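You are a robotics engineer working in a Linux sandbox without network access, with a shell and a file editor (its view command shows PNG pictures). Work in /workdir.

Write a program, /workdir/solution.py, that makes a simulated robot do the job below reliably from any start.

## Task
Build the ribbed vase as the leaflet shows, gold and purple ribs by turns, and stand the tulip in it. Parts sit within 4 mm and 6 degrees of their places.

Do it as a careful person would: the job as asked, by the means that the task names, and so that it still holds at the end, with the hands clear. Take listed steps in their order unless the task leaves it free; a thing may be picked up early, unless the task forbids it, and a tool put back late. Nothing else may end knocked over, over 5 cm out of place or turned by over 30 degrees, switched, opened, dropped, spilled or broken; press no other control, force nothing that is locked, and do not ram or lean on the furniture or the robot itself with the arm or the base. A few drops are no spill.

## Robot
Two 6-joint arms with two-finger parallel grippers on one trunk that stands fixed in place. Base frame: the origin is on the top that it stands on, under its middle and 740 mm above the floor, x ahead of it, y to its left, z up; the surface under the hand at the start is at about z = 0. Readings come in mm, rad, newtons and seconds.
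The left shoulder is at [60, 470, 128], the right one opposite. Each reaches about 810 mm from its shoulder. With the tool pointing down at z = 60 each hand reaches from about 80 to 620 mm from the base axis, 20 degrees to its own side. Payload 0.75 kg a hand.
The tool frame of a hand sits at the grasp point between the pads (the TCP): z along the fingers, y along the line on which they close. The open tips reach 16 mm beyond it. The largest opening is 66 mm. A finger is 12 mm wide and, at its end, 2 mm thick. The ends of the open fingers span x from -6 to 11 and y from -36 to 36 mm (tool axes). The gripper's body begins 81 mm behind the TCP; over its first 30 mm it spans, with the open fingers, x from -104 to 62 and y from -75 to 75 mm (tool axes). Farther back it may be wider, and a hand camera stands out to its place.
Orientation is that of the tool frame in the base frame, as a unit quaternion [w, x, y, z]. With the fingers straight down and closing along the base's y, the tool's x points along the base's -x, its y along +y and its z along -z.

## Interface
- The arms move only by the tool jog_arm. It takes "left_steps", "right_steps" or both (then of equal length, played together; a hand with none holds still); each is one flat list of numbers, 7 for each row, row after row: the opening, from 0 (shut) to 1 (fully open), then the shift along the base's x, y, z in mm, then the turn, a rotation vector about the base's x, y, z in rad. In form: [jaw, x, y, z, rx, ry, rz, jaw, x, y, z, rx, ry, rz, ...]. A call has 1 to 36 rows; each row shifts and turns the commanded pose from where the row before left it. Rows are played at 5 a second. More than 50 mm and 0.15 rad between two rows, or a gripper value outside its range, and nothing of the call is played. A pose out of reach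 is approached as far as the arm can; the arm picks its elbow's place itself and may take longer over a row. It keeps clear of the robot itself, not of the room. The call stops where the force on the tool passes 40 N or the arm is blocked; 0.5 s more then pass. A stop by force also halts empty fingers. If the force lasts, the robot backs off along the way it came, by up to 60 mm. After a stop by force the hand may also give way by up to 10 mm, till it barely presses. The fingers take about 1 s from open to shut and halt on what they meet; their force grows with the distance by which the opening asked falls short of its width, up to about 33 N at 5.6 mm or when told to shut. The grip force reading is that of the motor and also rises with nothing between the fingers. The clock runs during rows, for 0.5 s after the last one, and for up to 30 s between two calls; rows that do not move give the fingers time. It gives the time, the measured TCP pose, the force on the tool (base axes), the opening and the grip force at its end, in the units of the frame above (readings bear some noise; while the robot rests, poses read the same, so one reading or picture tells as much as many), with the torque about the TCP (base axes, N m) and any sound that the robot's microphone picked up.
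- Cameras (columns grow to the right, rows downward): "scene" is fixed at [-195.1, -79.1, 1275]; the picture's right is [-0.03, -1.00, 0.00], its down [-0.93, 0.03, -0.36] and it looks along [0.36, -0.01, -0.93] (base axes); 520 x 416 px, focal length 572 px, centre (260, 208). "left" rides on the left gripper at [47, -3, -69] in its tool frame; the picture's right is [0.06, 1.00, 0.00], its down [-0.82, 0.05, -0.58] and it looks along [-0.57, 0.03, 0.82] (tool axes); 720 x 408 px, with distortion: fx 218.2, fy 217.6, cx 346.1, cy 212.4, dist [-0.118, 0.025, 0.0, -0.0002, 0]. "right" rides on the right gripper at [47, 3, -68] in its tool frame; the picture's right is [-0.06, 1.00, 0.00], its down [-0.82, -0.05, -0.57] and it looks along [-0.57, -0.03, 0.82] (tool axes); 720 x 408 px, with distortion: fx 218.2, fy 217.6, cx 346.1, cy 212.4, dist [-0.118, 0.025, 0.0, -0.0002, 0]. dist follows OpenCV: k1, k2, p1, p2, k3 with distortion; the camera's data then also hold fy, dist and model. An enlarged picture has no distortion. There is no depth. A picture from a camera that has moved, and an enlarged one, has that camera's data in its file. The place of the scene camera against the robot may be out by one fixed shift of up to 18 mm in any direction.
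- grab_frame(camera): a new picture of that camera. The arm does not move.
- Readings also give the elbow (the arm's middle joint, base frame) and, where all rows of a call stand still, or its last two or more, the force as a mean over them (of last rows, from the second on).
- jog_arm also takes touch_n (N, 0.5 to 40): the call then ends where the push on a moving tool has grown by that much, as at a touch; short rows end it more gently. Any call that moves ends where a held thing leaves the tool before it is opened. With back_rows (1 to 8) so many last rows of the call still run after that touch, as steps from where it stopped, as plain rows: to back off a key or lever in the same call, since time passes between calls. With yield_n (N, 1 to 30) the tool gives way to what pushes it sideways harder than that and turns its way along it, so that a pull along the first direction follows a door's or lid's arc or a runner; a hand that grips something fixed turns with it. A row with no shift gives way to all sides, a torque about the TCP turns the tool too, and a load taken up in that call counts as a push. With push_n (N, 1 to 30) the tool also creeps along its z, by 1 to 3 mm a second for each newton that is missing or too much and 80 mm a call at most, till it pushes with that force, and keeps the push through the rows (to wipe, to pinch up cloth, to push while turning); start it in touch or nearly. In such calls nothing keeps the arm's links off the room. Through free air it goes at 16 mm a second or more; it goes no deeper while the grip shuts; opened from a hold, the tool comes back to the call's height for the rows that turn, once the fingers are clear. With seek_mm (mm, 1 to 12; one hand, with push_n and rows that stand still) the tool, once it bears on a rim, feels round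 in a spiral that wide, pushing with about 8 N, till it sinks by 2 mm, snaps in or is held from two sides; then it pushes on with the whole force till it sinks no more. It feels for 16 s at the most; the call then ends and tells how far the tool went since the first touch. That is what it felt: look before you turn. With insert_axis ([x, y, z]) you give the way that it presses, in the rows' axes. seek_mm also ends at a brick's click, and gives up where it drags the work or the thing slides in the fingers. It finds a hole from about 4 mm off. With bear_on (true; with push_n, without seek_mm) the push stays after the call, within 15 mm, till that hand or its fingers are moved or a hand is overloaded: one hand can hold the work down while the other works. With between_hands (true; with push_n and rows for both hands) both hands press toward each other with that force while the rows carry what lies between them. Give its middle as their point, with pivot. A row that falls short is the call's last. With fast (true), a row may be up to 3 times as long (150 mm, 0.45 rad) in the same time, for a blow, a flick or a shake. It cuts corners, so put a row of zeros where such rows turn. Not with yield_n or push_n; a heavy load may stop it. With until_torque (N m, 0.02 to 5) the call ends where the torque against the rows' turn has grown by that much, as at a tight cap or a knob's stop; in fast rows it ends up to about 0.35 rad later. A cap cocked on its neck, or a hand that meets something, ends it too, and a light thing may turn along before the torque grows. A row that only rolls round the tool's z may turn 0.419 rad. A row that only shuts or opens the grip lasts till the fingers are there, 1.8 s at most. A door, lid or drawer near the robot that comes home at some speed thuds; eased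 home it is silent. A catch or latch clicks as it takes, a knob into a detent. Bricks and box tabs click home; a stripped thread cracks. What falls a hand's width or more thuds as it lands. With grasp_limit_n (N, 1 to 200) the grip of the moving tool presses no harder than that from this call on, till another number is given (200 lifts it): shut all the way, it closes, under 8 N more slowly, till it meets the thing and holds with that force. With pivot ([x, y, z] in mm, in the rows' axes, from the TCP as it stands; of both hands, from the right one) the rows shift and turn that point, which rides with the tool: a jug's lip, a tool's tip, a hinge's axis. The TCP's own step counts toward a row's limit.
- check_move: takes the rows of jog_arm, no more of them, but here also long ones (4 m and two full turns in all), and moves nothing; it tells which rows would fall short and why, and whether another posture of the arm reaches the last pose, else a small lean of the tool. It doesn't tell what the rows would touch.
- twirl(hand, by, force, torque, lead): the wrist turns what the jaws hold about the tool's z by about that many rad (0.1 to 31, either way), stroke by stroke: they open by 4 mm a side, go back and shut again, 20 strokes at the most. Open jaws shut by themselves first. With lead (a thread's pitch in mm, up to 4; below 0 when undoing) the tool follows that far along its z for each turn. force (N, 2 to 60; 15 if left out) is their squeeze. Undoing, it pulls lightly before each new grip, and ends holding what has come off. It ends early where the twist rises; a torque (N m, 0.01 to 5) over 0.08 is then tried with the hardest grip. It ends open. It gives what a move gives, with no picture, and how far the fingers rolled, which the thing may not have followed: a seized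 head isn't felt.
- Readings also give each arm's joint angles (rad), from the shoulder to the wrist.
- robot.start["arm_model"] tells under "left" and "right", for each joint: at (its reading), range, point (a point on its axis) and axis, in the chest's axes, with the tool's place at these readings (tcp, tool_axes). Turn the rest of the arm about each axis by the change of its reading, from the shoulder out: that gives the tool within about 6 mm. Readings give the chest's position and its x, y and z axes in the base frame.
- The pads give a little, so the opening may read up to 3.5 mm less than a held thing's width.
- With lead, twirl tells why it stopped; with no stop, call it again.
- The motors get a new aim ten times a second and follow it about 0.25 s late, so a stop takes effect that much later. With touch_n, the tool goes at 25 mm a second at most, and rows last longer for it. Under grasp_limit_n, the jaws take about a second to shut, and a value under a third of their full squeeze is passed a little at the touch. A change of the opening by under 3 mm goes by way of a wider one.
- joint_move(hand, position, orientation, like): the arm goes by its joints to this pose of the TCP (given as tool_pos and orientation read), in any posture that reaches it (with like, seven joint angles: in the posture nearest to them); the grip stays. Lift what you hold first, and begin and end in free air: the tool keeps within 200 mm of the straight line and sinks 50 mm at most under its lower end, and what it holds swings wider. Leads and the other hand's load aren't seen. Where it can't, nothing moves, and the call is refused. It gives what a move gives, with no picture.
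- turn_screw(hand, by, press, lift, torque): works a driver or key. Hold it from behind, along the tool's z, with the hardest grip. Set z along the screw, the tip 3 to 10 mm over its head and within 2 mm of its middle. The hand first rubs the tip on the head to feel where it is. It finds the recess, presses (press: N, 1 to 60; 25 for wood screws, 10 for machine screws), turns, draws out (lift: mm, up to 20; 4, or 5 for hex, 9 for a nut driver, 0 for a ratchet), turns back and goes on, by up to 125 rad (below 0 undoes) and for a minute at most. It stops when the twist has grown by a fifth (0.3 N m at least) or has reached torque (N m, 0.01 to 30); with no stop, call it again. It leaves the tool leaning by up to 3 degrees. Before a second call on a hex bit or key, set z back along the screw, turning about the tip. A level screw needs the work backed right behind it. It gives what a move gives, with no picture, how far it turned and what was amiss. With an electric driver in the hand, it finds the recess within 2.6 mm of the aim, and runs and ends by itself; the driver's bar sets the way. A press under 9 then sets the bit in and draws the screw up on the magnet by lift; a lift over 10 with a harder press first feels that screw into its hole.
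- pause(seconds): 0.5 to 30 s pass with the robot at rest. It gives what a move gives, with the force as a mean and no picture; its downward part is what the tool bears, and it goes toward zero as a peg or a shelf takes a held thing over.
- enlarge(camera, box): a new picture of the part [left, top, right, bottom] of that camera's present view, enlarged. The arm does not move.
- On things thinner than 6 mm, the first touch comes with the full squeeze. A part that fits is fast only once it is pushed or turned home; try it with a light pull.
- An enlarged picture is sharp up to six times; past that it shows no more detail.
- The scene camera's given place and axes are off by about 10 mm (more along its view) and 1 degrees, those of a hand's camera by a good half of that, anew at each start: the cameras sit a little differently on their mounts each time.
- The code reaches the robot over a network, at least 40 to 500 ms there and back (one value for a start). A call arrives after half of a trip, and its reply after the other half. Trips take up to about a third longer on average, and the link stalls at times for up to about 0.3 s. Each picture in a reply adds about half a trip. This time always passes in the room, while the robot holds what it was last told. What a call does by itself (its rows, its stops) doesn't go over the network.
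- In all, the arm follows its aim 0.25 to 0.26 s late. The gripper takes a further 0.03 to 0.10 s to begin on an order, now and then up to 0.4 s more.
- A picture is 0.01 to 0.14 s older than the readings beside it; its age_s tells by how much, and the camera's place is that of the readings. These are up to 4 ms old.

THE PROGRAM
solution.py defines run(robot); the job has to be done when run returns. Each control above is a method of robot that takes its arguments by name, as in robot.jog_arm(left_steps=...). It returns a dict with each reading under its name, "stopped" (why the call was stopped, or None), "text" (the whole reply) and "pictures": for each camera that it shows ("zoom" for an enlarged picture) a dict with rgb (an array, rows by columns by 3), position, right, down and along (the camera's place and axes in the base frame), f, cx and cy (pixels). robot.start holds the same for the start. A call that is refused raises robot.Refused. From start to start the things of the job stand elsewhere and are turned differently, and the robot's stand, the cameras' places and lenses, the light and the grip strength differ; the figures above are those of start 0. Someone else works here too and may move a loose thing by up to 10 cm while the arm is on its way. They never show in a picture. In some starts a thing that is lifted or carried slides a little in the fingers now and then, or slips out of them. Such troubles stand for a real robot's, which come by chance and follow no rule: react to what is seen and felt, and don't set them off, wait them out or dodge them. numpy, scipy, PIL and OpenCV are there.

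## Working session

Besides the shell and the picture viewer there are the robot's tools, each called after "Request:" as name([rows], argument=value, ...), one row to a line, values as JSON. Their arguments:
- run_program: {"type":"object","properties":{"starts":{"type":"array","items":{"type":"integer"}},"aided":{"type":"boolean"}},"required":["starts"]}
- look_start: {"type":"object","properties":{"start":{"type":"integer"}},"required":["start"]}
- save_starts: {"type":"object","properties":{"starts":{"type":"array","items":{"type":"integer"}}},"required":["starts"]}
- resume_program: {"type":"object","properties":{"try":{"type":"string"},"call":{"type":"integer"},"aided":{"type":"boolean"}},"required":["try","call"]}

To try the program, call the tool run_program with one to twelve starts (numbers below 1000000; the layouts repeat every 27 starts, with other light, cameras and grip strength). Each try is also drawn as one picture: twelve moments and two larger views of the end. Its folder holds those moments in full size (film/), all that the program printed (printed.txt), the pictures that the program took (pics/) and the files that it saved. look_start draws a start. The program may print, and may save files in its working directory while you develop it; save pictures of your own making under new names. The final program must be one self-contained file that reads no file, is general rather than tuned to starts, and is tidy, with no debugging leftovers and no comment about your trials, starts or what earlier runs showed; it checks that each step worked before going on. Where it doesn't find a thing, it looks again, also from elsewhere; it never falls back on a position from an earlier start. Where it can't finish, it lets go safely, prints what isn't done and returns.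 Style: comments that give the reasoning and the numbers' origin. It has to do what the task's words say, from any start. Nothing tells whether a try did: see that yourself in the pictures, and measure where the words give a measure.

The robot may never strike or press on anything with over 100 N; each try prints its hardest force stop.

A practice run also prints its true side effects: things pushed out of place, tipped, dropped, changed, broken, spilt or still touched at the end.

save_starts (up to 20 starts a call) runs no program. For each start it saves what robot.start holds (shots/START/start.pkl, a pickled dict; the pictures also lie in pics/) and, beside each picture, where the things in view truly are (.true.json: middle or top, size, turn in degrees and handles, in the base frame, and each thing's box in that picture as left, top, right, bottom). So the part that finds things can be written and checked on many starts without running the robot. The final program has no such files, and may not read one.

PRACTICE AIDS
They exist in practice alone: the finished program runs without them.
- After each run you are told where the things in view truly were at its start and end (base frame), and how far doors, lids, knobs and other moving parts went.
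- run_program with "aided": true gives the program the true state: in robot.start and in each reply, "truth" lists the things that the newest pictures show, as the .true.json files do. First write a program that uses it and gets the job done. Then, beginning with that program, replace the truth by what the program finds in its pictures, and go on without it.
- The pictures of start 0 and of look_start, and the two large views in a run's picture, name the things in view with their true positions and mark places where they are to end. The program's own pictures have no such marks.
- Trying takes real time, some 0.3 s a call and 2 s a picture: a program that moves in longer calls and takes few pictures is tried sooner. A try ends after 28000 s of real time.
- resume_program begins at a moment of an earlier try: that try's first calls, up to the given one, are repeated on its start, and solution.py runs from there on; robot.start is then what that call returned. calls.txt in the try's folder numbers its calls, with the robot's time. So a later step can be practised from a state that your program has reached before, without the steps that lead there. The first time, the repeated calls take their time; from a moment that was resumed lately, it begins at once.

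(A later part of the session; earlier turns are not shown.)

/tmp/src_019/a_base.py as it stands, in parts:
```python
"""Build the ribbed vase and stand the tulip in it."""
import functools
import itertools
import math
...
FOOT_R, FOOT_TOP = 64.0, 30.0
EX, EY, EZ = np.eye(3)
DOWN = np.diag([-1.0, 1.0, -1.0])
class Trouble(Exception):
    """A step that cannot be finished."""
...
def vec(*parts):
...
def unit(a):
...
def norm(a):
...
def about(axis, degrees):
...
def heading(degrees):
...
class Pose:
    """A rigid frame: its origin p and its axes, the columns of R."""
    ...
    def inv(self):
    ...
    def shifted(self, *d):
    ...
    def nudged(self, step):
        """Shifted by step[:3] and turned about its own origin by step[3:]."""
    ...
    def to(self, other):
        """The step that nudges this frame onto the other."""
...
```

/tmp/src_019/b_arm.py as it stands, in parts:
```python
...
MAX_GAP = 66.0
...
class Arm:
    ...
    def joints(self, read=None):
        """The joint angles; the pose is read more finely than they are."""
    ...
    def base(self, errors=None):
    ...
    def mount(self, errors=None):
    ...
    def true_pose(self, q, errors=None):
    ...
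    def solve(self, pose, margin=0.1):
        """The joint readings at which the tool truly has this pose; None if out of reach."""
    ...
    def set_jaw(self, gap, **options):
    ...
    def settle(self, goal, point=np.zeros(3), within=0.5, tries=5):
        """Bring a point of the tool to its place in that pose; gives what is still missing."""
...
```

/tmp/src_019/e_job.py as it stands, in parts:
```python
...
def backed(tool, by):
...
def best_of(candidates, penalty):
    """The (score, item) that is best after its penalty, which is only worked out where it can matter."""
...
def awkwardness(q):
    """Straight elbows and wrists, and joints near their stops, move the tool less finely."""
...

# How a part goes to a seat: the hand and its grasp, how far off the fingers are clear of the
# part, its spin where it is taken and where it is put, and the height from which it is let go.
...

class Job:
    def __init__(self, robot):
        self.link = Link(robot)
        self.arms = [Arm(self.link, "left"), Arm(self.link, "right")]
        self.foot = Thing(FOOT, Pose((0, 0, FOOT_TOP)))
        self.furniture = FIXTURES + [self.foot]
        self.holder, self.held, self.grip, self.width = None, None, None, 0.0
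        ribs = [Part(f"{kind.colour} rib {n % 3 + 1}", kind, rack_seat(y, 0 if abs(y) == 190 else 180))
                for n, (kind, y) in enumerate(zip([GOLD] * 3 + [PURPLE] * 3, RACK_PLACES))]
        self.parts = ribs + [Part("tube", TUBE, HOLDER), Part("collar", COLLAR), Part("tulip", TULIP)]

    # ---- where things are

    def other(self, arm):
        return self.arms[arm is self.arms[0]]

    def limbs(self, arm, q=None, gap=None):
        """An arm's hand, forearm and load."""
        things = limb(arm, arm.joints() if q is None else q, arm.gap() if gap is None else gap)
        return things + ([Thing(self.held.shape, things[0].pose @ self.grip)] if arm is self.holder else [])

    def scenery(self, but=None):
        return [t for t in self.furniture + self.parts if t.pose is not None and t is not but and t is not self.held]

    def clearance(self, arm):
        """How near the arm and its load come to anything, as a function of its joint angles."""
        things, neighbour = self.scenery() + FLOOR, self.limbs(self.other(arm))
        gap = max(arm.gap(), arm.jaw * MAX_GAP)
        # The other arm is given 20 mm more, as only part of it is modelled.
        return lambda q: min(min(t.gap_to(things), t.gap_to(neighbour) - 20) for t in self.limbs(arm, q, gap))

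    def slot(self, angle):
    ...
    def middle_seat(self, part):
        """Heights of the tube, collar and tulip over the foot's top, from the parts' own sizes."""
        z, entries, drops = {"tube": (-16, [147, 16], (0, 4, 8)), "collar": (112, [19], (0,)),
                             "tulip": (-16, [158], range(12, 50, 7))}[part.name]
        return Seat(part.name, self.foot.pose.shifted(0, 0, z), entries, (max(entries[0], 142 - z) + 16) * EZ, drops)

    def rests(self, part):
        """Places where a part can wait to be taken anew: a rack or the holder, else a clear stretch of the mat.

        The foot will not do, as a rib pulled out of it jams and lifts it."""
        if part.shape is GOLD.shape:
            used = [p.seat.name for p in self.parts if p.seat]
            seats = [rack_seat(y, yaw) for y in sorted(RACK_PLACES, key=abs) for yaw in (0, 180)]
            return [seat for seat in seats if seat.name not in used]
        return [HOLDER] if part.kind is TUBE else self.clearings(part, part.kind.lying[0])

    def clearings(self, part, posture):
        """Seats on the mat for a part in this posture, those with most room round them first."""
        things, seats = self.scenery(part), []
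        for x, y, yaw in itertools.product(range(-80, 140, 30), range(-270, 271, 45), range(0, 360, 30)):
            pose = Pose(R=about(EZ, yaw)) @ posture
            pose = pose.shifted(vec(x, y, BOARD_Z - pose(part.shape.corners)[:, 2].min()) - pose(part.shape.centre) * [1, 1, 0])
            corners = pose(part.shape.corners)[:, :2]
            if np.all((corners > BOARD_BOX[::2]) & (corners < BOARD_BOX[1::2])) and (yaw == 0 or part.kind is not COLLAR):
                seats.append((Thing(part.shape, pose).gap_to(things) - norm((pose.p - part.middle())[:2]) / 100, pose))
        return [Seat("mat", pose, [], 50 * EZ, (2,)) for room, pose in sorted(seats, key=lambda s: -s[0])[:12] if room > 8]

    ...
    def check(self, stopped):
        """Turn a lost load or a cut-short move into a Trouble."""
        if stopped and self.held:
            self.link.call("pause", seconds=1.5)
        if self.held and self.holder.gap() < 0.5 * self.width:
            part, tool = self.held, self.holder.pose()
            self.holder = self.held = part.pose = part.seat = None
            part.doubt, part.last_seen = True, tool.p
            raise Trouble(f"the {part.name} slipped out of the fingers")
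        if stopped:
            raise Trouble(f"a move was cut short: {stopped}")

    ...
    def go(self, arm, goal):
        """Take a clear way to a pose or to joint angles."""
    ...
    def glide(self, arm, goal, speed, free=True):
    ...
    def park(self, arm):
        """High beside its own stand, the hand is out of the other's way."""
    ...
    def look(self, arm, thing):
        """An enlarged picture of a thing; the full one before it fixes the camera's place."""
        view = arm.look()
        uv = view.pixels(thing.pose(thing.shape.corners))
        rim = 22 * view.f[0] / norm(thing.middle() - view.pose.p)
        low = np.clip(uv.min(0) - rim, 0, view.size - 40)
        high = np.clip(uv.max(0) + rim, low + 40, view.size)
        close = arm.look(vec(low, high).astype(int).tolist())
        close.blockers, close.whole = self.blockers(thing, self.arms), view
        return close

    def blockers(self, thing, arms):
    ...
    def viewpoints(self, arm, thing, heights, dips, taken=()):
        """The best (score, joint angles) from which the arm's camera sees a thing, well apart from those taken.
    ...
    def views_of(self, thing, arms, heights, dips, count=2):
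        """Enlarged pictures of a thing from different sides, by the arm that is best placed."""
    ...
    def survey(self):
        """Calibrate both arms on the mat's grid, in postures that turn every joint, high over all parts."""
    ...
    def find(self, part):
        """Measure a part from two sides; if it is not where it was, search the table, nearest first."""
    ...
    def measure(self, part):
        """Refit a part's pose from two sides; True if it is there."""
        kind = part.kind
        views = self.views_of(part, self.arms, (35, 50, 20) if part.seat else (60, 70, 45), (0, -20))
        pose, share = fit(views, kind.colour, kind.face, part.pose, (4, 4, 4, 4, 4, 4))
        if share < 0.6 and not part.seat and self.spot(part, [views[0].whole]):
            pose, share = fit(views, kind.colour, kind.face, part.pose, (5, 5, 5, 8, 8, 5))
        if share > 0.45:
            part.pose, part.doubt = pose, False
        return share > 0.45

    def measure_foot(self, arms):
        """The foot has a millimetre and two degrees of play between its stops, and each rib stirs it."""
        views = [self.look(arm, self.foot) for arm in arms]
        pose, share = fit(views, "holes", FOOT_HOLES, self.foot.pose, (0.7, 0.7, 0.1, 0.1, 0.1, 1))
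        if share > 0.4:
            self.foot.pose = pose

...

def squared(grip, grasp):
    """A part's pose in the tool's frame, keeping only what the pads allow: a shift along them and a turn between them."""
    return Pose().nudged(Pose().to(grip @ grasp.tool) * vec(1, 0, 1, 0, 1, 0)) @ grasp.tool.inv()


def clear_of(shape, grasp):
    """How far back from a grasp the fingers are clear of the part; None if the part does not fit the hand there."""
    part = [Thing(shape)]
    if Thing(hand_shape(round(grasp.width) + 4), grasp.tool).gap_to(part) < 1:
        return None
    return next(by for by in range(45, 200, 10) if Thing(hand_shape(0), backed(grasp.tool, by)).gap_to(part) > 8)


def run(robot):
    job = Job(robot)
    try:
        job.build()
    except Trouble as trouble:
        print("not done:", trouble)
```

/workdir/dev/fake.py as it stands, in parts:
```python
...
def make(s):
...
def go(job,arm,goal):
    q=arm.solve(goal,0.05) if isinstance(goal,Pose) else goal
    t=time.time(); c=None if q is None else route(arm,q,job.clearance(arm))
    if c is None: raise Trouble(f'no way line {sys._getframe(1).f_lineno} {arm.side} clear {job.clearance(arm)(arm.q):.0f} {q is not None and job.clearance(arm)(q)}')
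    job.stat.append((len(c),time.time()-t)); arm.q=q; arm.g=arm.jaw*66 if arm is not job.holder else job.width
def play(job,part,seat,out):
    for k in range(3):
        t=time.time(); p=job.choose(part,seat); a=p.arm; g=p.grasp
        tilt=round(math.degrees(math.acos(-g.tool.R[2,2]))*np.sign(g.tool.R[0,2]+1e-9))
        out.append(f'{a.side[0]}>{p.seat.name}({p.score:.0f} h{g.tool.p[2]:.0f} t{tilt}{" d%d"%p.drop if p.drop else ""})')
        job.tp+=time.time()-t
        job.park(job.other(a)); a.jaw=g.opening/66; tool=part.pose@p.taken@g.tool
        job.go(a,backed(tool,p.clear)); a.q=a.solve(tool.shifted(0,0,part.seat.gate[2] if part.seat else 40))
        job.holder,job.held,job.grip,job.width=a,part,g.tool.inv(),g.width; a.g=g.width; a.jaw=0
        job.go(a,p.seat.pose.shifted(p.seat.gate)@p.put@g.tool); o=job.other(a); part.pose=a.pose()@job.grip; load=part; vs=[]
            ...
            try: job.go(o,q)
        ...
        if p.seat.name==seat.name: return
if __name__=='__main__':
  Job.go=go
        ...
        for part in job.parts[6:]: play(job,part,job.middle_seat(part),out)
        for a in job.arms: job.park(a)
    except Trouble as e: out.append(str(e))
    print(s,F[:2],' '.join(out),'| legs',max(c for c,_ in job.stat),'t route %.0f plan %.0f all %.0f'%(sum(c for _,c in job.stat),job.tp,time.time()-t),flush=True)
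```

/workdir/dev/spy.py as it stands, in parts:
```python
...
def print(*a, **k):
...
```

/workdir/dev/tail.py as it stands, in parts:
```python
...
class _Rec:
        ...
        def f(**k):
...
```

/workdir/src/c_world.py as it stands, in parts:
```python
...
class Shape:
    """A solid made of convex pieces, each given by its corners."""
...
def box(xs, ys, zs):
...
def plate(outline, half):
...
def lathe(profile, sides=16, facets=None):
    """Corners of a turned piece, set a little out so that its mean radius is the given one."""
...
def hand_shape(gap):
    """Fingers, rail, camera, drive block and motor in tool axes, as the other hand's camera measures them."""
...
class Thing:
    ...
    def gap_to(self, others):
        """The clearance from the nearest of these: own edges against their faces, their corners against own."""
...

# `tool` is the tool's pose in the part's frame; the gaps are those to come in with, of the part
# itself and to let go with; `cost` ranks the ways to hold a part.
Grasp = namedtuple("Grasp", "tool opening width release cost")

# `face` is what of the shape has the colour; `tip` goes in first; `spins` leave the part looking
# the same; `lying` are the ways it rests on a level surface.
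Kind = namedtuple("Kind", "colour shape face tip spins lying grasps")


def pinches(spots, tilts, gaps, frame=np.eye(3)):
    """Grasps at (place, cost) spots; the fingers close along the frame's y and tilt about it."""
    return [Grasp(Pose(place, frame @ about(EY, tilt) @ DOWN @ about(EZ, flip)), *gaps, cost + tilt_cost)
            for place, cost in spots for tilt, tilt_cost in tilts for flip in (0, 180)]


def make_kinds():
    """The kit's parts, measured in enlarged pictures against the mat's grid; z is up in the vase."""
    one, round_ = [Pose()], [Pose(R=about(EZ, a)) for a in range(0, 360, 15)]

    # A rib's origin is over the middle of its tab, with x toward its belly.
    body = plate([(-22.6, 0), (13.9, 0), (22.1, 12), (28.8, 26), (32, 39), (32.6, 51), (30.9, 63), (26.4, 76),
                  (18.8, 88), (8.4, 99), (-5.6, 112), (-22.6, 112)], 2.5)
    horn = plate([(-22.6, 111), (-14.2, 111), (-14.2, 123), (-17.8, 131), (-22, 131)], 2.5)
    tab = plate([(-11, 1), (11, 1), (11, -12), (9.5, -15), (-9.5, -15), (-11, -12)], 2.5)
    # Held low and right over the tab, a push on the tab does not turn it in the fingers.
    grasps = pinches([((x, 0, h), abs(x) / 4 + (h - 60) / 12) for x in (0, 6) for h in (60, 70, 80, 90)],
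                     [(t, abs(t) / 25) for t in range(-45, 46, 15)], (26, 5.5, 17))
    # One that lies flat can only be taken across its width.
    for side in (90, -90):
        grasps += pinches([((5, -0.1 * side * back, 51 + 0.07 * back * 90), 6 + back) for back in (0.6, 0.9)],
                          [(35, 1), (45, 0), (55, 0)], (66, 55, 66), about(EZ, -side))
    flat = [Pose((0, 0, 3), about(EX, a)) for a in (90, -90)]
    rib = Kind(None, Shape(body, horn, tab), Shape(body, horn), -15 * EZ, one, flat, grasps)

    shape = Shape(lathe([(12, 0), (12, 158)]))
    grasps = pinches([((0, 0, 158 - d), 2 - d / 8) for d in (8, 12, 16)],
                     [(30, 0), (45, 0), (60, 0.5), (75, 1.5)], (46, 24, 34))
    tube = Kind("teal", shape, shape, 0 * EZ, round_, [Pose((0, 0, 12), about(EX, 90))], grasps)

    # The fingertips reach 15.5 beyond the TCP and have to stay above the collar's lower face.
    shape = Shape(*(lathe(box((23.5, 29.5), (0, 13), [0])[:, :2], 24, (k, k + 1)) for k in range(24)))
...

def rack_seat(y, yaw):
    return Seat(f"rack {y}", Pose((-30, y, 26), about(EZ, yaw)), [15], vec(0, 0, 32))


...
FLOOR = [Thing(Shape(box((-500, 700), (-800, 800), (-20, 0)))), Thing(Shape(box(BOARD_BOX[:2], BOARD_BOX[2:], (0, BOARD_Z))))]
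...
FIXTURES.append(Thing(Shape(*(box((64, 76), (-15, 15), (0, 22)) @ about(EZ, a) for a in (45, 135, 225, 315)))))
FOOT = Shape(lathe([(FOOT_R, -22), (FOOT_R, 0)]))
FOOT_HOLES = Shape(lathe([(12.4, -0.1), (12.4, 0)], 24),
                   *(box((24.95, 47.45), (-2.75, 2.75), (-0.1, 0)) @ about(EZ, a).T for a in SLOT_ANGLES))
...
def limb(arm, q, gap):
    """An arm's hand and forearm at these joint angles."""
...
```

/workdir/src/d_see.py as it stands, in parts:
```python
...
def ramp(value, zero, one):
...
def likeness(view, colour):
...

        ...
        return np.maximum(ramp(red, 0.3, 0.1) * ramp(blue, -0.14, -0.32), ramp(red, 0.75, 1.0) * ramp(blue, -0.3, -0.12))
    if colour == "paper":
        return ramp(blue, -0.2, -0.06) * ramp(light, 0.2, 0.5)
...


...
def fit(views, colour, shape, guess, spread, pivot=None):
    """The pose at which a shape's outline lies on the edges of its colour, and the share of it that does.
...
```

```bash
cd /workdir && python3 - <<'E'
p='/workdir/src/c_world.py'; s=open(p).read()
a=s.index('# `tool` is the tool\'s pose in the part\'s frame; the gaps'); b=s.index('def rack_seat')
s=s[:a]+'''# `tool` is the tool's pose in the part's frame; the gaps are those to come in with, of the part
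# itself and to let go with; `cost` ranks the grasps by how surely they put the part in.
Grasp = namedtuple("Grasp", "tool opening width release cost")

# `face` is what of the shape has the colour; `tip` goes in first; `spins` leave the part looking
# the same; `lying` are the ways it rests on a level surface.
Kind = namedtuple("Kind", "colour shape face tip spins lying grasps")


def pinches(spots, tilts, gaps, backs=((0, 0),), frame=np.eye(3)):
    """Grasps at spots on a part; the fingers close along the frame's y, tilt about it and stop
    short of the spot by a back. Each spot, tilt and back comes with its cost."""
    return [Grasp(Pose(spot, frame @ about(EY, tilt) @ DOWN @ about(EZ, flip)) @ Pose(-back * EZ), *gaps, a + b + c)
            for spot, a in spots for tilt, b in tilts for back, c in backs for flip in (0, 180)]


def make_kinds():
    """The kit's parts, measured in enlarged pictures against the mat's grid; z is up in the vase."""
    one, round_ = [Pose()], [Pose(R=about(EZ, a)) for a in range(0, 360, 15)]

    # A rib's origin is over the middle of its tab, with x toward its belly.
    body = plate([(-22.6, 0), (13.9, 0), (22.1, 12), (28.8, 26), (32, 39), (32.6, 51), (30.9, 63), (26.4, 76),
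                  (18.8, 88), (8.4, 99), (-5.6, 112), (-22.6, 112)], 2.5)
    horn = plate([(-22.6, 111), (-14.2, 111), (-14.2, 123), (-17.8, 131), (-22, 131)], 2.5)
    tab = plate([(-11, 1), (11, 1), (11, -12), (9.5, -15), (-9.5, -15), (-11, -12)], 2.5)
    # Held low and right over the tab, a push on the tab does not turn it in the fingers.
    gaps = 26, 5.5, 17
    grasps = pinches([((x, 0, h), abs(x) / 4 + (h - 60) / 12) for x in (0, 6) for h in (60, 70, 80, 90)],
                     [(t, abs(t) / 25) for t in range(-45, 46, 15)], gaps)
    # Grasps at its ends leave the middle free for the other hand.
    grasps += pinches([((-14, 0, 102), 8)], [(-75, 0), (-55, 0), (-35, 0)], gaps)
    grasps += pinches([((16, 0, 28), 8)], [(55, 0), (75, 0)], gaps) + pinches([((-12, 0, 28), 8)], [(-55, 0), (-75, 0)], gaps)
    # One that lies flat can only be taken across its width, with the fingertips.
    for side in (90, -90):
        grasps += pinches([((5, 0, 48), 9)], [(35, 1), (55, 0), (90, 0), (125, 0)], (66, 55, 66), [(9, 1), (12, 0)], about(EZ, side))
    flat = [Pose((0, 0, 3), about(EX, a)) for a in (90, -90)]
    rib = Kind(None, Shape(body, horn, tab), Shape(body, horn), -15 * EZ, one, flat, grasps)

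    # In the vase only 11 mm of the tube stand out over the ribs, so the fingertips take its very end.
    shape, gaps = Shape(lathe([(12, 0), (12, 158)])), (46, 24, 34)
    grasps = pinches([((0, 0, 150), 0), ((0, 0, 152), 1.5)], [(30, 1), (45, 0), (60, 0), (75, 0.5)], gaps, [(4, 0), (7, 0.5)])
    grasps += pinches([((0, 0, 80), 8)], [(90, 0)], gaps, [(4, 0)])
    tube = Kind("teal", shape, shape, 0 * EZ, round_, [Pose((0, 0, 12), about(EX, 90))], grasps)

    # The fingertips reach 15.5 beyond the TCP and have to stay above the collar's lower face.
    shape = Shape(*(lathe(box((23.5, 29.5), (0, 13), [0])[:, :2], 24, (k, k + 1)) for k in range(24)))
    grasps = pinches([((0, 0, 17.5), 0), ((0, 0, 19.5), 2)], [(0, 0), (20, 1.5)], (66, 59, 66))
    collar = Kind("yellow", shape, shape, 0 * EZ, round_, one, grasps)

    # Where the stem lies flat on the mat, the fingertips can pass its middle by no more than its radius.
    shape = Shape(lathe([(4, 0), (4, 180)], 8), lathe([(5, 178.5), (14, 187), (17, 198), (15, 209), (8, 222)], 12))
    grasps = pinches([((0, 0, h), (164 - h) / 16) for h in (164, 150, 136, 115, 90, 65)], [(70, 0.5), (90, 0)],
                     (26, 8, 22), [(1, 0), (5, 1), (8, 2), (10.5, 4)])
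    tulip = Kind("tulip", shape, shape, 0 * EZ, round_, [Pose((0, 0, 4), about(EX, 86.3))], grasps)
    return rib._replace(colour="gold"), rib._replace(colour="purple"), tube, collar, tulip


GOLD, PURPLE, TUBE, COLLAR, TULIP = make_kinds()

# A place for a part: its pose there, the heights over it at which the part enters something
# narrow, the offset from which it sets out, and the heights from which it may be let go.
Seat = namedtuple("Seat", "name pose entries gate drops", defaults=[(0,)])


class Part(Thing):
    """`seat` is what it now stands in, `origin` what it stood in at first; `doubt` calls for a new look."""

    def __init__(self, name, kind, seat=None):
        super().__init__(kind.shape, seat and seat.pose)
        self.name, self.kind, self.seat, self.origin = name, kind, seat, seat
        self.doubt, self.last_seen = seat is None, np.zeros(3)

    def offset(self, seat):
        """How far its middle lies beside and above its place in a seat, and its lean in degrees."""
        off = seat.pose.inv() @ self.pose
        miss = off(self.shape.centre) - self.shape.centre
        return norm(miss[:2]), miss[2], math.degrees(math.acos(min(off.R[2, 2], 1)))


'''+s[b:]
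s=s.replace('FOOT = Shape(lathe([(FOOT_R, -22), (FOOT_R, 0)]))','FOOT = Shape(lathe([(FOOT_R, -22), (FOOT_R, 0)], 32))')
open(p,'w').write(s)

p='/workdir/src/d_see.py'; s=open(p).read()
s=s.replace('''    if colour == "paper":''','''    if colour == "marble":
        return ramp(red, 0.12, 0.25) * ramp(blue, -0.36, -0.24) * ramp(light, -0.7, -0.3)
    if colour == "paper":''')
open(p,'w').write(s)

p='/workdir/src/e_job.py'; s=open(p).read()
a=s.index('# How a part goes to a seat'); b=s.index('class Job')
s=s[:a]+'''def squared(grip, grasp):
    """A part's pose in the tool's frame, keeping only what the pads allow: a shift along them and a turn between them."""
    return Pose().nudged(Pose().to(grip @ grasp.tool) * vec(1, 0, 1, 0, 1, 0)) @ grasp.tool.inv()


@functools.cache
def clear_of(shape, grasp):
    """How far back from a grasp the fingers are clear of the part; None if the part does not fit the hand there."""
    part = [Thing(shape)]
    if Thing(hand_shape(round(grasp.width) + 4), grasp.tool).gap_to(part) < 1:
        return None
    return next((by for by in range(45, 200, 10) if Thing(hand_shape(0), backed(grasp.tool, by)).gap_to(part) > 8), None)


def room_between(giver, taker, tool):
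    """The clearance between two hands on one part, as the taker comes, as both hold and as the giver opens."""
    return min(Thing(hand_shape(round(a)), tool).gap_to([Thing(hand_shape(round(b)), giver.tool)])
               for a, b in ((taker.opening, giver.width), (taker.width, giver.width), (taker.width, giver.release)))


# A way to get hold of a part: the hand, its grasp, the part's spin as it is taken, and how far
# back from there the fingers are clear of it.
Hold = namedtuple("Hold", "score arm grasp spin clear")

# Where a hold brings a part: a seat, with the part's spin there and the height from which it is
# let go. For a handover the seat is in the air and `taker` is the other hand's hold.
Plan = namedtuple("Plan", "score hold seat spin drop taker", defaults=[None])

# A plan that scores under this is tight or awkward enough to look for a detour.
POOR = -12


'''+s[b:]
s=s.replace('''        self.holder, self.held, self.grip, self.width = None, None, None, 0.0
''','''        # The part in hand, the hold on it, and its pose in the tool's frame.
        self.held = self.hold = self.grip = None
''')
s=s.replace('''    # ---- where things are

''','''    # ---- where things are

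    @property
    def holder(self):
        return self.hold and self.hold.arm

''')
s=s.replace('''        things, neighbour = self.scenery() + FLOOR, self.limbs(self.other(arm))
        gap = max(arm.gap(), arm.jaw * MAX_GAP)
        # The other arm is given 20 mm more, as only part of it is modelled.
        return lambda q: min(min(t.gap_to(things), t.gap_to(neighbour) - 20) for t in self.limbs(arm, q, gap))
''','''        neighbour = self.limbs(self.other(arm))
        things, gap = self.scenery() + FLOOR + neighbour[2:], max(arm.gap(), arm.jaw * MAX_GAP)
        # The other arm is given 20 mm more, as only part of it is modelled.
        return lambda q: min(min(t.gap_to(things), t.gap_to(neighbour[:2]) - 20) for t in self.limbs(arm, q, gap))
''')
s=s.replace('''"tulip": (-16, [158], range(12, 50, 7))}''','''"tulip": (-12, [154], range(8, 50, 7))}''')
a=s.index('    def rests(self, part)'); b=s.index('    def clearings')
s=s[:a]+s[b:]
s=s.replace('''        if self.held and self.holder.gap() < 0.5 * self.width:
            part, tool = self.held, self.holder.pose()
            self.holder = self.held = part.pose = part.seat = None
''','''        if self.held and self.holder.gap() < 0.5 * self.hold.grasp.width:
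            part, tool = self.held, self.holder.pose()
            self.hold = self.held = part.pose = part.seat = None
''')
s=s.replace('''        if share > 0.45:
            part.pose, part.doubt = pose, False
        return share > 0.45
''','''        if share > 0.45:
            part.pose, part.doubt = resting(part.shape, pose), False
            if part.seat and part.offset(part.seat)[0] > 15:
                part.seat = None
        return share > 0.45
''')
s=s.replace('''def squared(grip, grasp):
    """A part's pose in the tool's frame, keeping only what the pads allow: a shift along them and a turn between them."""
    return Pose().nudged(Pose().to(grip @ grasp.tool) * vec(1, 0, 1, 0, 1, 0)) @ grasp.tool.inv()


@functools''','''def resting(shape, pose):
    """A fitted pose, raised by as much as it sinks into the mat or the table."""
    return pose.shifted(0, 0, max(0, -Thing(shape, pose).gap_to(FLOOR)))


def squared(grip, grasp):
    """A part's pose in the tool's frame, keeping only what the pads allow: a shift along them and a turn between them."""
    return Pose().nudged(Pose().to(grip @ grasp.tool) * vec(1, 0, 1, 0, 1, 0)) @ grasp.tool.inv()


@functools''')
a=s.index('    def measure_foot')
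s=s[:a]+'''    def measure_foot(self):
        """The foot has a millimetre and two degrees of play between its stops, and each rib stirs it."""
        views = [self.look(arm, self.foot) for arm in self.arms]
        # Its rim always shows; its slots, which alone tell its turn, are hidden once most ribs are in.
        for colour, shape, turning in (("marble", FOOT, 0.1), ("holes", FOOT_HOLES, 1)):
            pose, share = fit(views, colour, shape, self.foot.pose, (0.7, 0.7, 0.1, 0.1, 0.1, turning))
            if share > 0.5:
                self.foot.pose = pose

    def measure_grip(self, with_foot):
        """The other hand looks how the part sits in the fingers."""
        arm, viewer, part = self.holder, self.other(self.holder), self.held
        kind, rib = part.kind, part.shape is GOLD.shape
        for rise in (0, 40, 40):
            if rise:
                self.go(arm, arm.pose().shifted(rise * EZ))
            part.pose = arm.look().tool @ self.grip
            if self.viewpoints(viewer, part, (30, 45, 15), (0, 15))[0] > POOR:
                break
        views = self.views_of(part, [viewer], (30, 45, 15), (0, 15))
        if with_foot:
            self.measure_foot()
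        # The holding arm creeps by a millimetre or two meanwhile, so each view is moved along with it.
        tool = arm.pose()
        for view in views:
            view.pose = tool @ arm.pose(view.joints[arm]).inv() @ view.pose
        # It can only have slid along the pads and turned between them.
        best = (None, 0.0)
        for angle in (0, 12, -12, 25, -25, 40, -40):
            guess = tool @ Pose(R=about(EY, angle)) @ self.grip
            best = max(best, fit(views, kind.colour, kind.face, guess, (4, 0.7, 4, 0.5 if rib else 1.5, 5, 0.5 if rib else 1.5), tool),
                       key=lambda f: f[1])
            if best[1] > 0.7:
                break
        if best[1] < 0.35:
            raise Trouble(f"the {part.name} cannot be made out in the fingers")
        part.pose, self.grip = best[0], tool.inv() @ best[0]

    # ---- planning

    def rate(self, arm, ways, things):
        """The best (score, choice) of some ways, each a choice, its cost and the tool's poses with the fingers' gaps."""
        candidates = []
        for choice, cost, stops in ways:
            qs = list(itertools.takewhile(lambda q: q is not None, (arm.solve(tool) for tool, _ in stops)))
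            if len(qs) == len(stops) and abs(np.diff(qs, axis=0)).max() < 1.0:
                candidates.append((-cost - max(map(awkwardness, qs)), (choice, qs, [gap for _, gap in stops])))

        def penalty(way):
            _, qs, gaps = way
            room = 7.0
            for q, gap in zip(qs + [(a + b) / 2 for a, b in zip(qs, qs[1:])], gaps + gaps[1:]):
                hand, fore = limb(arm, q, gap)
                # Fingertips may brush the table, which they cannot push away.
                room = min(room, hand.gap_to(things), 2 * hand.gap_to(FLOOR) + 4, fore.gap_to(things + FLOOR) - 8)
                if room < 0:
                    return math.inf
            return 1.5 * (7 - room) + 5 * max(0, 2 - room)

        score, way = best_of(candidates, penalty)
        return score, way and way[0]

    def holds(self, part, pose, source):
        """The ways to get hold of a part that has this pose, in the source seat if any; the surest grasps first."""
        if part is self.held and pose is part.pose:
            yield self.hold._replace(score=0, grasp=self.hold.grasp._replace(tool=self.grip.inv()), spin=Pose())
            return
        lift, things = (source.gate[2] if source else 40) * EZ, self.scenery(part)
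        for grasp, arm in itertools.product(sorted(part.kind.grasps, key=lambda g: g.cost), self.arms):
            if clear := clear_of(part.shape, grasp):
                tools = [(spin, pose @ spin @ grasp.tool) for spin in part.kind.spins]
                # What lies loose is best taken from straight above.
                ways = [(spin, (not source) * 5 * (1 + tool.R[2, 2]),
                         [(backed(tool, clear), grasp.opening), (tool, grasp.opening), (tool.shifted(lift), grasp.width)])
                        for spin, tool in tools if tool.R[2, 2] < -0.2]
                score, spin = self.rate(arm, ways, things)
                if spin:
                    yield Hold(score, arm, grasp, spin, clear)

    def plan(self, part, holds, seat):
        """The best way to bring a part straight to a seat with one of these holds; or None."""
        best, things = None, self.scenery(part)
        for hold in holds:
            grasp, ways = hold.grasp, []
            if best and -grasp.cost <= best.score:
                break
            if best and hold.score - grasp.cost <= best.score:
                continue
            for spin, drop in itertools.product(part.kind.spins, seat.drops):
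                home = seat.pose @ spin @ grasp.tool
                end = home.shifted(drop * EZ)
                # A hand that is there already should not swing round for a small gain.
                swing = norm(hold.arm.pose().to(home)[3:]) if hold.arm is self.holder else 0
                ways.append(((spin, drop), drop / 8 + min(4 * swing, 2),
                             [(home.shifted(seat.gate), grasp.width), (home.shifted(0, 0, seat.gate[2] - 6), grasp.width),
                              (end, grasp.release), (backed(end, hold.clear), grasp.release)]))
            score, way = self.rate(hold.arm, ways, things)
            if way and (not best or hold.score + score - grasp.cost > best.score):
                best = Plan(hold.score + score - grasp.cost, hold, seat, *way)
        return best

    def meeting(self, part, *holds):
        """The best (score, pose) for a part in the air at which both hands can hold it, pointing at each other."""
        tools = {hold.arm: hold.grasp.tool for hold in holds}
        left, right = (tools[arm] for arm in self.arms)
        across = unit(right.R[:, 2] - left.R[:, 2])
        side = unit(np.cross(across, max(left.R.T, key=lambda axis: -abs(axis @ across))))
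        frame = Pose((left.p + right.p) / 2, np.column_stack([side, across, np.cross(side, across)]))
        candidates = []
        for x, z, yaw, roll in itertools.product((220, 290, 360), (210, 280), (-25, 0, 25), range(0, 360, 30)):
            pose = self.arms[0].base() @ Pose((x, 0, z), about(EZ, yaw) @ about(EY, roll)) @ frame.inv()
            stops = [(hold.arm, hold.arm.solve(backed(pose @ hold.grasp.tool, by), 0.2)) for hold in holds for by in (0, hold.clear)]
            if all(q is not None for _, q in stops):
                candidates.append((-max(awkwardness(q) for _, q in stops) - abs(yaw) / 50, (pose, stops)))
        things = self.scenery(part) + FLOOR

        def penalty(candidate):
            pose, stops = candidate
            limbs = [limb(arm, q, MAX_GAP) for arm, q in stops]
            room = min(t.gap_to(things) for t in [Thing(part.shape, pose)] + sum(limbs, []))
            return 0 if min(room, limbs[0][1].gap_to(limbs[2]), limbs[2][1].gap_to(limbs[0])) > 25 else math.inf

        score, candidate = best_of(candidates, penalty)
        return score, candidate and candidate[0]

    def plan_handover(self, part, holds, seat):
        """The best way to pass a part to the other hand, so that this can bring it to a seat; or None."""
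        holds, pairs = list(holds), []
        for grasp, arm in itertools.product(part.kind.grasps, self.arms):
            givers, clear = [hold for hold in holds if hold.arm is not arm], clear_of(part.shape, grasp)
            put = givers and clear and self.plan(part, [Hold(0, arm, grasp, Pose(), clear)], seat)
            for giver, spin in itertools.product(givers if put else [], part.kind.spins[::3]):
                if giver.grasp.tool.R[:, 2] @ spin.R @ grasp.tool.R[:, 2] < 0.3:
                    pairs.append((giver.score - giver.grasp.cost / 8 + put.score, (giver, put.hold._replace(spin=spin))))
        poses = {}

        def penalty(pair):
            giver, taker = pair
            tool = taker.spin @ taker.grasp.tool
            room = room_between(giver.grasp, taker.grasp, tool)
            if room < 8 or len(poses) > 25:
                return math.inf
            score, poses[pair] = self.meeting(part, giver, taker._replace(grasp=taker.grasp._replace(tool=tool)))
            return 0.4 * max(0, 16 - room) - score

        score, pair = best_of(pairs, penalty)
        return pair and Plan(score, pair[0], Seat("air", poses[pair], [], 0 * EZ), Pose(), 0, pair[1])

    def choose(self, part, seat):
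        """Straight to the seat; else by way of the other hand; else first to a place where it can be taken anew."""
        holds = itertools.tee(self.holds(part, part.pose, part.seat), 1)[0]

        def reach(goal):
            best = self.plan(part, copy.copy(holds), goal)
            if not best or best.score < POOR:
                other = self.plan_handover(part, copy.copy(holds), goal)
                best = other if other and (not best or other.score - 3 > best.score) else best
            return best

        best = reach(seat)
        if not best and not part.seat:
            rests = [part.origin] if part.origin else (
                rest for rest in self.clearings(part, part.kind.lying[0]) if self.plan(part, self.holds(part, rest.pose, None), seat))
            best = next(filter(None, map(reach, rests)), None)
        if not best:
            part.doubt = True
            raise Trouble(f"no grasp brings the {part.name} to its place")
        return best

    # ---- handling

    def take(self, part, hold):
        """Shut the fingers on a part, which the other hand may be holding."""
        arm, grasp, kind, giver = hold.arm, hold.grasp, part.kind, self.holder
        if not giver:
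            self.park(self.other(arm))
        arm.jaw = grasp.opening / MAX_GAP
        self.go(arm, backed(part.pose @ hold.spin @ grasp.tool, hold.clear))
        if giver:
            part.pose = giver.pose() @ self.grip
        spread, pivot = ((0.4, 0.4, 0.4, 2, 1, 1), Pose(part.pose.p)) if part.seat else ((2, 2, 0.7, 1, 1, 1.5), None)
        pose, share = fit([self.look(arm, part)], kind.colour, kind.face, part.pose, spread, pivot)
        if share < 0.35:
            part.doubt = True
            raise Trouble(f"the {part.name} is not where it was")
        part.pose = resting(part.shape, pose)
        tool = part.pose @ hold.spin @ grasp.tool
        self.glide(arm, backed(tool, hold.clear - 8), 5)
        self.glide(arm, backed(tool, 14), 8)
        self.glide(arm, backed(tool, 5), 4)
        self.glide(arm, tool, 3, bool(part.seat or giver))
        if part.seat or giver:
            arm.settle(tool, within=0.8, tries=2)
        there = norm(arm.pose().p - tool.p) < 5
        if there:
            arm.set_jaw(0)
        # The pads give by about a tenth of a wide part's width.
        if not there or abs(arm.gap() - 0.95 * grasp.width) > 2 + 0.04 * grasp.width:
            self.release(hold, grasp.opening)
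            part.doubt = True
            raise Trouble(f"the fingers missed the {part.name}")
        given, self.hold, self.held = self.hold, hold, part
        # Shutting, the fingers square the part to themselves.
        self.grip = squared(arm.pose().inv() @ part.pose @ hold.spin, grasp)
        if given:
            self.release(given, given.grasp.release)
            self.park(giver)

    def lift(self):
        arm, part = self.holder, self.held
        tool, rise, part.seat = arm.pose(), (part.seat.gate[2] if part.seat else 40) * EZ, None
        self.glide(arm, tool.shifted(rise / 2), 3, False)
        self.glide(arm, tool.shifted(rise), 6, False)

    def release(self, hold, gap):
        hold.arm.set_jaw(gap)
        tool = hold.arm.pose()
        self.glide(hold.arm, backed(tool, 20), 4)
        self.glide(hold.arm, backed(tool, hold.clear), 8)

    def let_go(self, seat):
        hold, part = self.hold, self.held
        # With the push taken off first, the hand does not jump as the fingers open.
        self.glide(hold.arm, hold.arm.pose(), 4, False)
        self.hold = self.held = None
        part.pose, part.seat, part.doubt = seat.pose, seat if seat.entries else None, True
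        self.release(hold, hold.grasp.release)

    def miss(self, home):
        """Where the held part's tip is against its place at this pose of the tool."""
        tip = self.grip(self.held.kind.tip)
        return self.holder.pose()(tip) - home(tip)

    def sink(self, home, level, aside=np.zeros(2)):
        """Down to a level over home or to a stop. The arm gives by 1 mm for 2 N, so a stop is pushed with 12 N."""
        stalls = 0
        while stalls < 2 and (now := self.miss(home))[2] > level + 1:
            # The seat guides the part, and the hand goes with it.
            across = aside + np.clip(now[:2] - aside, -1, 1)
            self.glide(self.holder, home.shifted(across, max(now[2] - 6, level - 1)), 2, False)
            stalls = stalls + 1 if now[2] - self.miss(home)[2] < 0.8 else 0
        return self.miss(home)[2]

    def lower(self, plan, offsets):
        """Lower the held part into its seat; True once it is in. After a miss it is back at the gate."""
        arm, seat = self.holder, plan.seat
        home, tip, aside = seat.pose @ plan.spin @ self.grip.inv(), self.grip(self.held.kind.tip), np.zeros(2)
        self.go(arm, home.shifted(seat.gate))
        self.glide(arm, home.shifted(0, 0, seat.gate[2] - 6), 6)
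        for entry, level in zip(seat.entries, seat.entries[1:] + [plan.drop or -3]):
            for aside in [aside + seat.pose.R[:2, :2] @ o for o in offsets]:
                if self.miss(home)[2] > entry + 10:
                    self.glide(arm, home.shifted(aside, entry + 7), 4)
                arm.settle(home.shifted(aside, entry + 3.5), tip, 0.6)
                self.glide(arm, home.shifted(aside, entry - 3), 2, False)
                # Heights are good to 2 mm, so only a part that sinks by over twice that has gone in.
                if self.sink(home, max(level, entry - 18), aside) < entry - 4.5:
                    break
                self.glide(arm, home.shifted(aside, entry + 6), 3, False)
            else:
                self.glide(arm, home.shifted(aside, seat.gate[2] - 6), 5, False)
                self.glide(arm, home.shifted(seat.gate), 6)
                return False
            while (height := self.miss(home)[2]) > level + 32:
                self.glide(arm, home.shifted(aside, max(height - 25, level + 14)), 5)
        self.sink(home, level, aside)
        return True

    def insert(self, plan, seat_for):
        """Bring the held part into the plan's seat and let it go there."""
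        part, to_vase = self.held, plan.seat.name == seat_for().name
        for spread in (1.2, 1.8, 2.5):
            self.go(self.holder, plan.seat.pose.shifted(plan.seat.gate) @ plan.spin @ self.grip.inv())
            self.measure_grip(to_vase and part.kind not in (COLLAR, TULIP))
            self.park(self.other(self.holder))
            plan = self.plan(part, self.holds(part, part.pose, None), seat_for() if to_vase else plan.seat)
            if plan is None:
                raise Trouble(f"the {part.name} has slid too far in the fingers")
            if self.lower(plan, [vec(0, 0)] + [spread * heading(a)[:2] for a in (0, 180, 90, 270)]):
                return self.let_go(plan.seat)
        raise Trouble(f"the {part.name} does not go in")

    def hand_over(self, plan):
        part, taker = self.held, plan.taker
        self.park(taker.arm)
        self.go(self.holder, plan.seat.pose @ self.grip.inv())
        self.measure_grip(False)
        if room_between(self.hold.grasp._replace(tool=self.grip.inv()), taker.grasp, taker.spin @ taker.grasp.tool) < 5:
            raise Trouble(f"the {part.name} has slid too far in the fingers")
        self.take(part, taker)

    def lay(self, plan):
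        """Lay the held part on the mat."""
        arm, home = self.holder, plan.seat.pose @ plan.spin @ self.grip.inv()
        self.go(arm, home.shifted(plan.seat.gate))
        self.glide(arm, home.shifted(0, 0, 12), 6)
        self.glide(arm, home.shifted(0, 0, plan.drop), 3, False)
        self.let_go(plan.seat)

    def set_down(self):
        """Lay the held part on a clear stretch of the mat, turned as it is."""
        part = self.held
        for seat in self.clearings(part, Pose(R=self.holder.pose().R @ self.grip.R)):
            if plan := self.plan(part, self.holds(part, part.pose, None), seat):
                return self.lay(plan)

    def put(self, part, seat_for):
        """Bring a part to its place in the vase; `seat_for` tells where that is by now."""
        # A rib that leans by 2.5 mm at its middle would bar the tube's way, though the task allows 4.
        play = 12 if part.kind is TULIP else 2.5 if part.shape is GOLD.shape else 4
        for _ in range(12):
            try:
                if not self.held and part.doubt:
                    self.find(part)
                seat, pressing = seat_for(), False
                if part.seat and part.seat.name == seat.name:
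                    beside, above, lean = part.offset(seat)
                    if beside < play and abs(above) < 3.5 and lean < 6:
                        return
                    # Pulled out of the foot, a rib jams and lifts it; so it is only ever pressed farther in.
                    pressing, play = part.shape is GOLD.shape and above < 12, max(play, 4)
                plan = self.choose(part, seat)
                if not self.held:
                    self.take(part, plan.hold)
                    if pressing:
                        self.sink(seat.pose @ self.grip.inv(), -3)
                        self.let_go(seat)
                        continue
                    self.lift()
                if plan.taker:
                    self.hand_over(plan)
                elif plan.seat.entries:
                    self.insert(plan, seat_for)
                else:
                    self.lay(plan)
            except Trouble as trouble:
                print(trouble)
        raise Trouble(f"the {part.name} is not in its place")

    def build(self):
        self.survey()
        # The leaflet: gold ribs, then purple ones between them, the tube, the collar, the tulip.
        for part, angle in zip(self.parts, (270, 30, 150, 90, 330, 210)):
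            self.put(part, functools.partial(self.slot, angle))
        for part in self.parts[6:]:
            self.put(part, functools.partial(self.middle_seat, part))

    def leave(self):
        if self.held:
            self.set_down()
        for arm in self.arms:
            if arm is not self.holder:
                self.park(arm)


def run(robot):
    job = Job(robot)
    for step in (job.build, job.leave):
        try:
            step()
        except Trouble as trouble:
            print("not done:", trouble)
'''
s=s.replace("        close.blockers, close.whole = self.blockers(thing, self.arms), view\n","        close.blockers, close.whole = self.blockers(thing, self.arms), view\n        close.joints = {each: each.joints() for each in self.arms}\n")
s=s.replace("part.kind not in (COLLAR, TULIP)","part.name not in (\"collar\", \"tulip\")")
open(p,'w').write(s)
p='/workdir/src/a_base.py'; s=open(p).read()
s=s.replace('import functools\n','import copy\nimport functools\n'); open(p,'w').write(s)

p='/workdir/dev/fake.py'; s=open(p).read()
a=s.index('def play(')
s=s[:a]+'''def grab(job,part,h):
    a,g=h.arm,h.grasp; giver=job.holder
    if not giver: job.park(job.other(a))
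    a.jaw=g.opening/66; tool=part.pose@h.spin@g.tool
    job.go(a,backed(tool,h.clear)); a.q=a.solve(tool if giver else tool.shifted(0,0,part.seat.gate[2] if part.seat else 40),0.05)
    old=job.hold; job.hold,job.held,job.grip=h,part,g.tool.inv(); a.g=g.width; a.jaw=0; part.seat=None
    if giver: giver.g=old.grasp.release; giver.jaw=giver.g/66; giver.q=giver.solve(backed(giver.pose(),old.clear),0.05); job.park(giver)
def view(job,part,out):
    o=job.other(job.holder); part.pose=job.holder.pose()@job.grip; vs=[]; o.jaw=1.
    for i in range(2):
        sc,q=job.viewpoints(o,part,(30,45,15),(0,15),vs)
        if q is None: out.append('NOVIEW'); break
        if sc<-9: out.append('v%.0f'%sc)
        vs.append((o.true_pose(q)@o.mount()).p)
        try: job.go(o,q)
        except Trouble: out.append('NOWAY')
def tell(g): return f"h{g.tool.p[2]:.0f}t{round(math.degrees(math.acos(-g.tool.R[2,2]))*np.sign(-g.tool.R[0,2]+1e-9))}"
def play(job,part,seat,out):
    for k in range(5):
        t=time.time(); p=job.choose(part,seat); a=p.hold.arm; g=p.hold.grasp
        out.append(f'{a.side[0]}>{p.seat.name}({p.score:.0f} {tell(g)}{" d%d"%p.drop if p.drop else ""}'+(f" room{room_between(g,p.taker.grasp,p.taker.spin@p.taker.grasp.tool):.0f}" if p.taker else '')+')')
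        job.tp+=time.time()-t
        if not job.held: grab(job,part,p.hold)
        job.go(a,p.seat.pose.shifted(p.seat.gate)@p.spin@g.tool)
        if p.seat.name!='mat': view(job,part,out)
        if p.taker: grab(job,part,p.taker); continue
        job.park(job.other(a)); home=p.seat.pose@p.spin@g.tool
        job.go(a,home.shifted(p.seat.gate))
        job.hold=job.held=None; part.pose,part.seat=p.seat.pose,p.seat if p.seat.entries else None
        a.q=a.solve(backed(home.shifted(0,0,p.drop),p.hold.clear)); a.g=g.release; a.jaw=a.g/66
        if p.seat.name==seat.name: return
'''+s[s.index("if __name__=='__main__'"):]
s=s.replace('else job.width','else job.hold.grasp.width').replace('        for a in job.arms: job.park(a)\n','        job.leave()\n')
open(p,'w').write(s)
E
(OMP_NUM_THREADS=1 timeout 550 python3 dev/fake.py 1 5 8 > /tmp/f1.txt 2>&1 &); OMP_NUM_THREADS=1 timeout 550 python3 dev/fake.py 3 18 21 > /tmp/f2.txt 2>&1; sleep 20; cat /tmp/f1.txt /tmp/f2.txt
```

```text
1 [315. -50.] l>270(-5 h90t-30) l>air(-6 h28t-75 room13) r>30(-6 h90t0) l>150(-1 h60t15) r>90(-9 h90t0) no way line 48 right clear 17 18.434936490538888 | legs 4 t route 17 plan 8 all 35
5 [ 215. -100.] r>270(-0 h60t0) v-10 v-11 l>air(-3 h28t-75 room18) no way line 29 left clear 20 9.131666060454627 | legs 2 t route 3 plan 5 all 48
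3 [215.   0.] l>270(-1 h60t-15) l>30(-0 h60t0) v-11 l>150(-0 h60t0) v-9 r>air(-10 h80t-30 room17) l>90(-11 h28t55) v-10 r>330(-2 h60t30) v-10 r>210(-2 h60t30) v-10 l>tube(-3 h154t60 d8) l>collar(-1 h18t0) r>tulip(-4 h164t90 d8) | legs 3 t route 41 plan 46 all 99
18 [315. -50.] l>270(-5 h90t-30) l>air(-6 h28t-75 room13) r>30(-6 h90t0) l>150(-1 h60t15) r>90(-9 h90t0) no way line 48 right clear 17 18.43493649053884 | legs 4 t route 21 plan 10 all 42
21 [ 215. -100.] r>270(-0 h60t0) v-10 v-11 l>air(-3 h28t-75 room18) no way line 29 left clear 20 9.131666060454663 | legs 2 t route 3 plan 6 all 51
```

```bash
cd /workdir && sed -n '29p;48p' dev/fake.py; sed -n '29p;48p' /dev/null; grep -n "job.go\|job.park" dev/fake.py | cut -c1-120; cat > /tmp/t.py <<'E'
import sys; sys.argv=sys.argv[:1]; __name__='x'
exec(open('/workdir/dev/fake.py').read())
Job.go=go
for s in (5,1):
    job,F=make(s); job.stat=[]; job.tp=0; out=[]
    try:
        for part,angle in zip(job.parts,(270,30,150,90,330,210)): play(job,part,job.slot(angle),out)
    except Trouble as e:
        import traceback; traceback.print_exc(); print(out)
        tb=e.__traceback__
        while tb.tb_next: tb=tb.tb_next
        L=tb.tb_frame.f_locals; arm=L['arm']; q=L['q']
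        np.set_printoptions(precision=2)
        for qq in (arm.q,q): t=arm.true_pose(qq); print(qq,t.p,t.R[:,2],t.R[:,0])
        o=job.other(arm); print('other',o.q,o.pose().p)
E
OMP_NUM_THREADS=1 python3 /tmp/t.py 2>&1 | cut -c1-200
```

```text
    job.go(a,backed(tool,h.clear)); a.q=a.solve(tool if giver else tool.shifted(0,0,part.seat.gate[2] if part.seat else 40),0.05)
        job.go(a,p.seat.pose.shifted(p.seat.gate)@p.spin@g.tool)
27:    if not giver: job.park(job.other(a))
29:    job.go(a,backed(tool,h.clear)); a.q=a.solve(tool if giver else tool.shifted(0,0,part.seat.gate[2] if part.seat el
31:    if giver: giver.g=old.grasp.release; giver.jaw=giver.g/66; giver.q=giver.solve(backed(giver.pose(),old.clear),0.0
39:        try: job.go(o,q)
48:        job.go(a,p.seat.pose.shifted(p.seat.gate)@p.spin@g.tool)
51:        job.park(job.other(a)); home=p.seat.pose@p.spin@g.tool
52:        job.go(a,home.shifted(p.seat.gate))
Traceback (most recent call last):
  File "/tmp/t.py", line 7, in <module>
    for part,angle in zip(job.parts,(270,30,150,90,330,210)): play(job,part,job.slot(angle),out)
                                                              ~~~~^^^^^^^^^^^^^^^^^^^^^^^^^^^^^^
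  File "<string>", line 47, in play
  File "<string>", line 29, in grab
  File "<string>", line 23, in go
x.Trouble: no way line 29 left clear 20 9.131666060454627
Traceback (most recent call last):
  File "/tmp/t.py", line 7, in <module>
    for part,angle in zip(job.parts,(270,30,150,90,330,210)): play(job,part,job.slot(angle),out)
                                                              ~~~~^^^^^^^^^^^^^^^^^^^^^^^^^^^^^^
  File "<string>", line 48, in play
  File "<string>", line 23, in go
x.Trouble: no way line 48 right clear 17 18.434936490538888
['r>270(-0 h60t0)', 'v-10', 'v-11', 'l>air(-3 h28t-75 room18)']
[-0.29 -0.38  1.69  0.    1.83  0.24] [ 15. 520. 290.] [ 0. -0. -1.] [-0.87  0.5  -0.  ]
[-1.88  0.76  1.7   1.17  1.56 -2.5 ] [-85.47 190.    65.65] [ 0.97  0.   -0.26] [-0.26  0.   -0.97]
other [ 0.29 -0.38  1.69  0.    1.83 -0.24] [  15. -320.  290.]
['l>270(-5 h90t-30)', 'l>air(-6 h28t-75 room13)', 'r>30(-6 h90t0)', 'l>150(-1 h60t15)', 'r>90(-9 h90t0)']
[0.92 0.23 1.6  0.   1.31 0.92] [ -36. -135.  148.] [ 0.  0. -1.] [-1.  0. -0.]
[1.08 0.94 0.48 0.   1.72 2.65] [  0.   60.2 154. ] [-0. -0. -1.] [ 0.  1. -0.]
other [-0.29 -0.38  1.69  0.    1.83  0.24] [-85. 470. 290.]
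```

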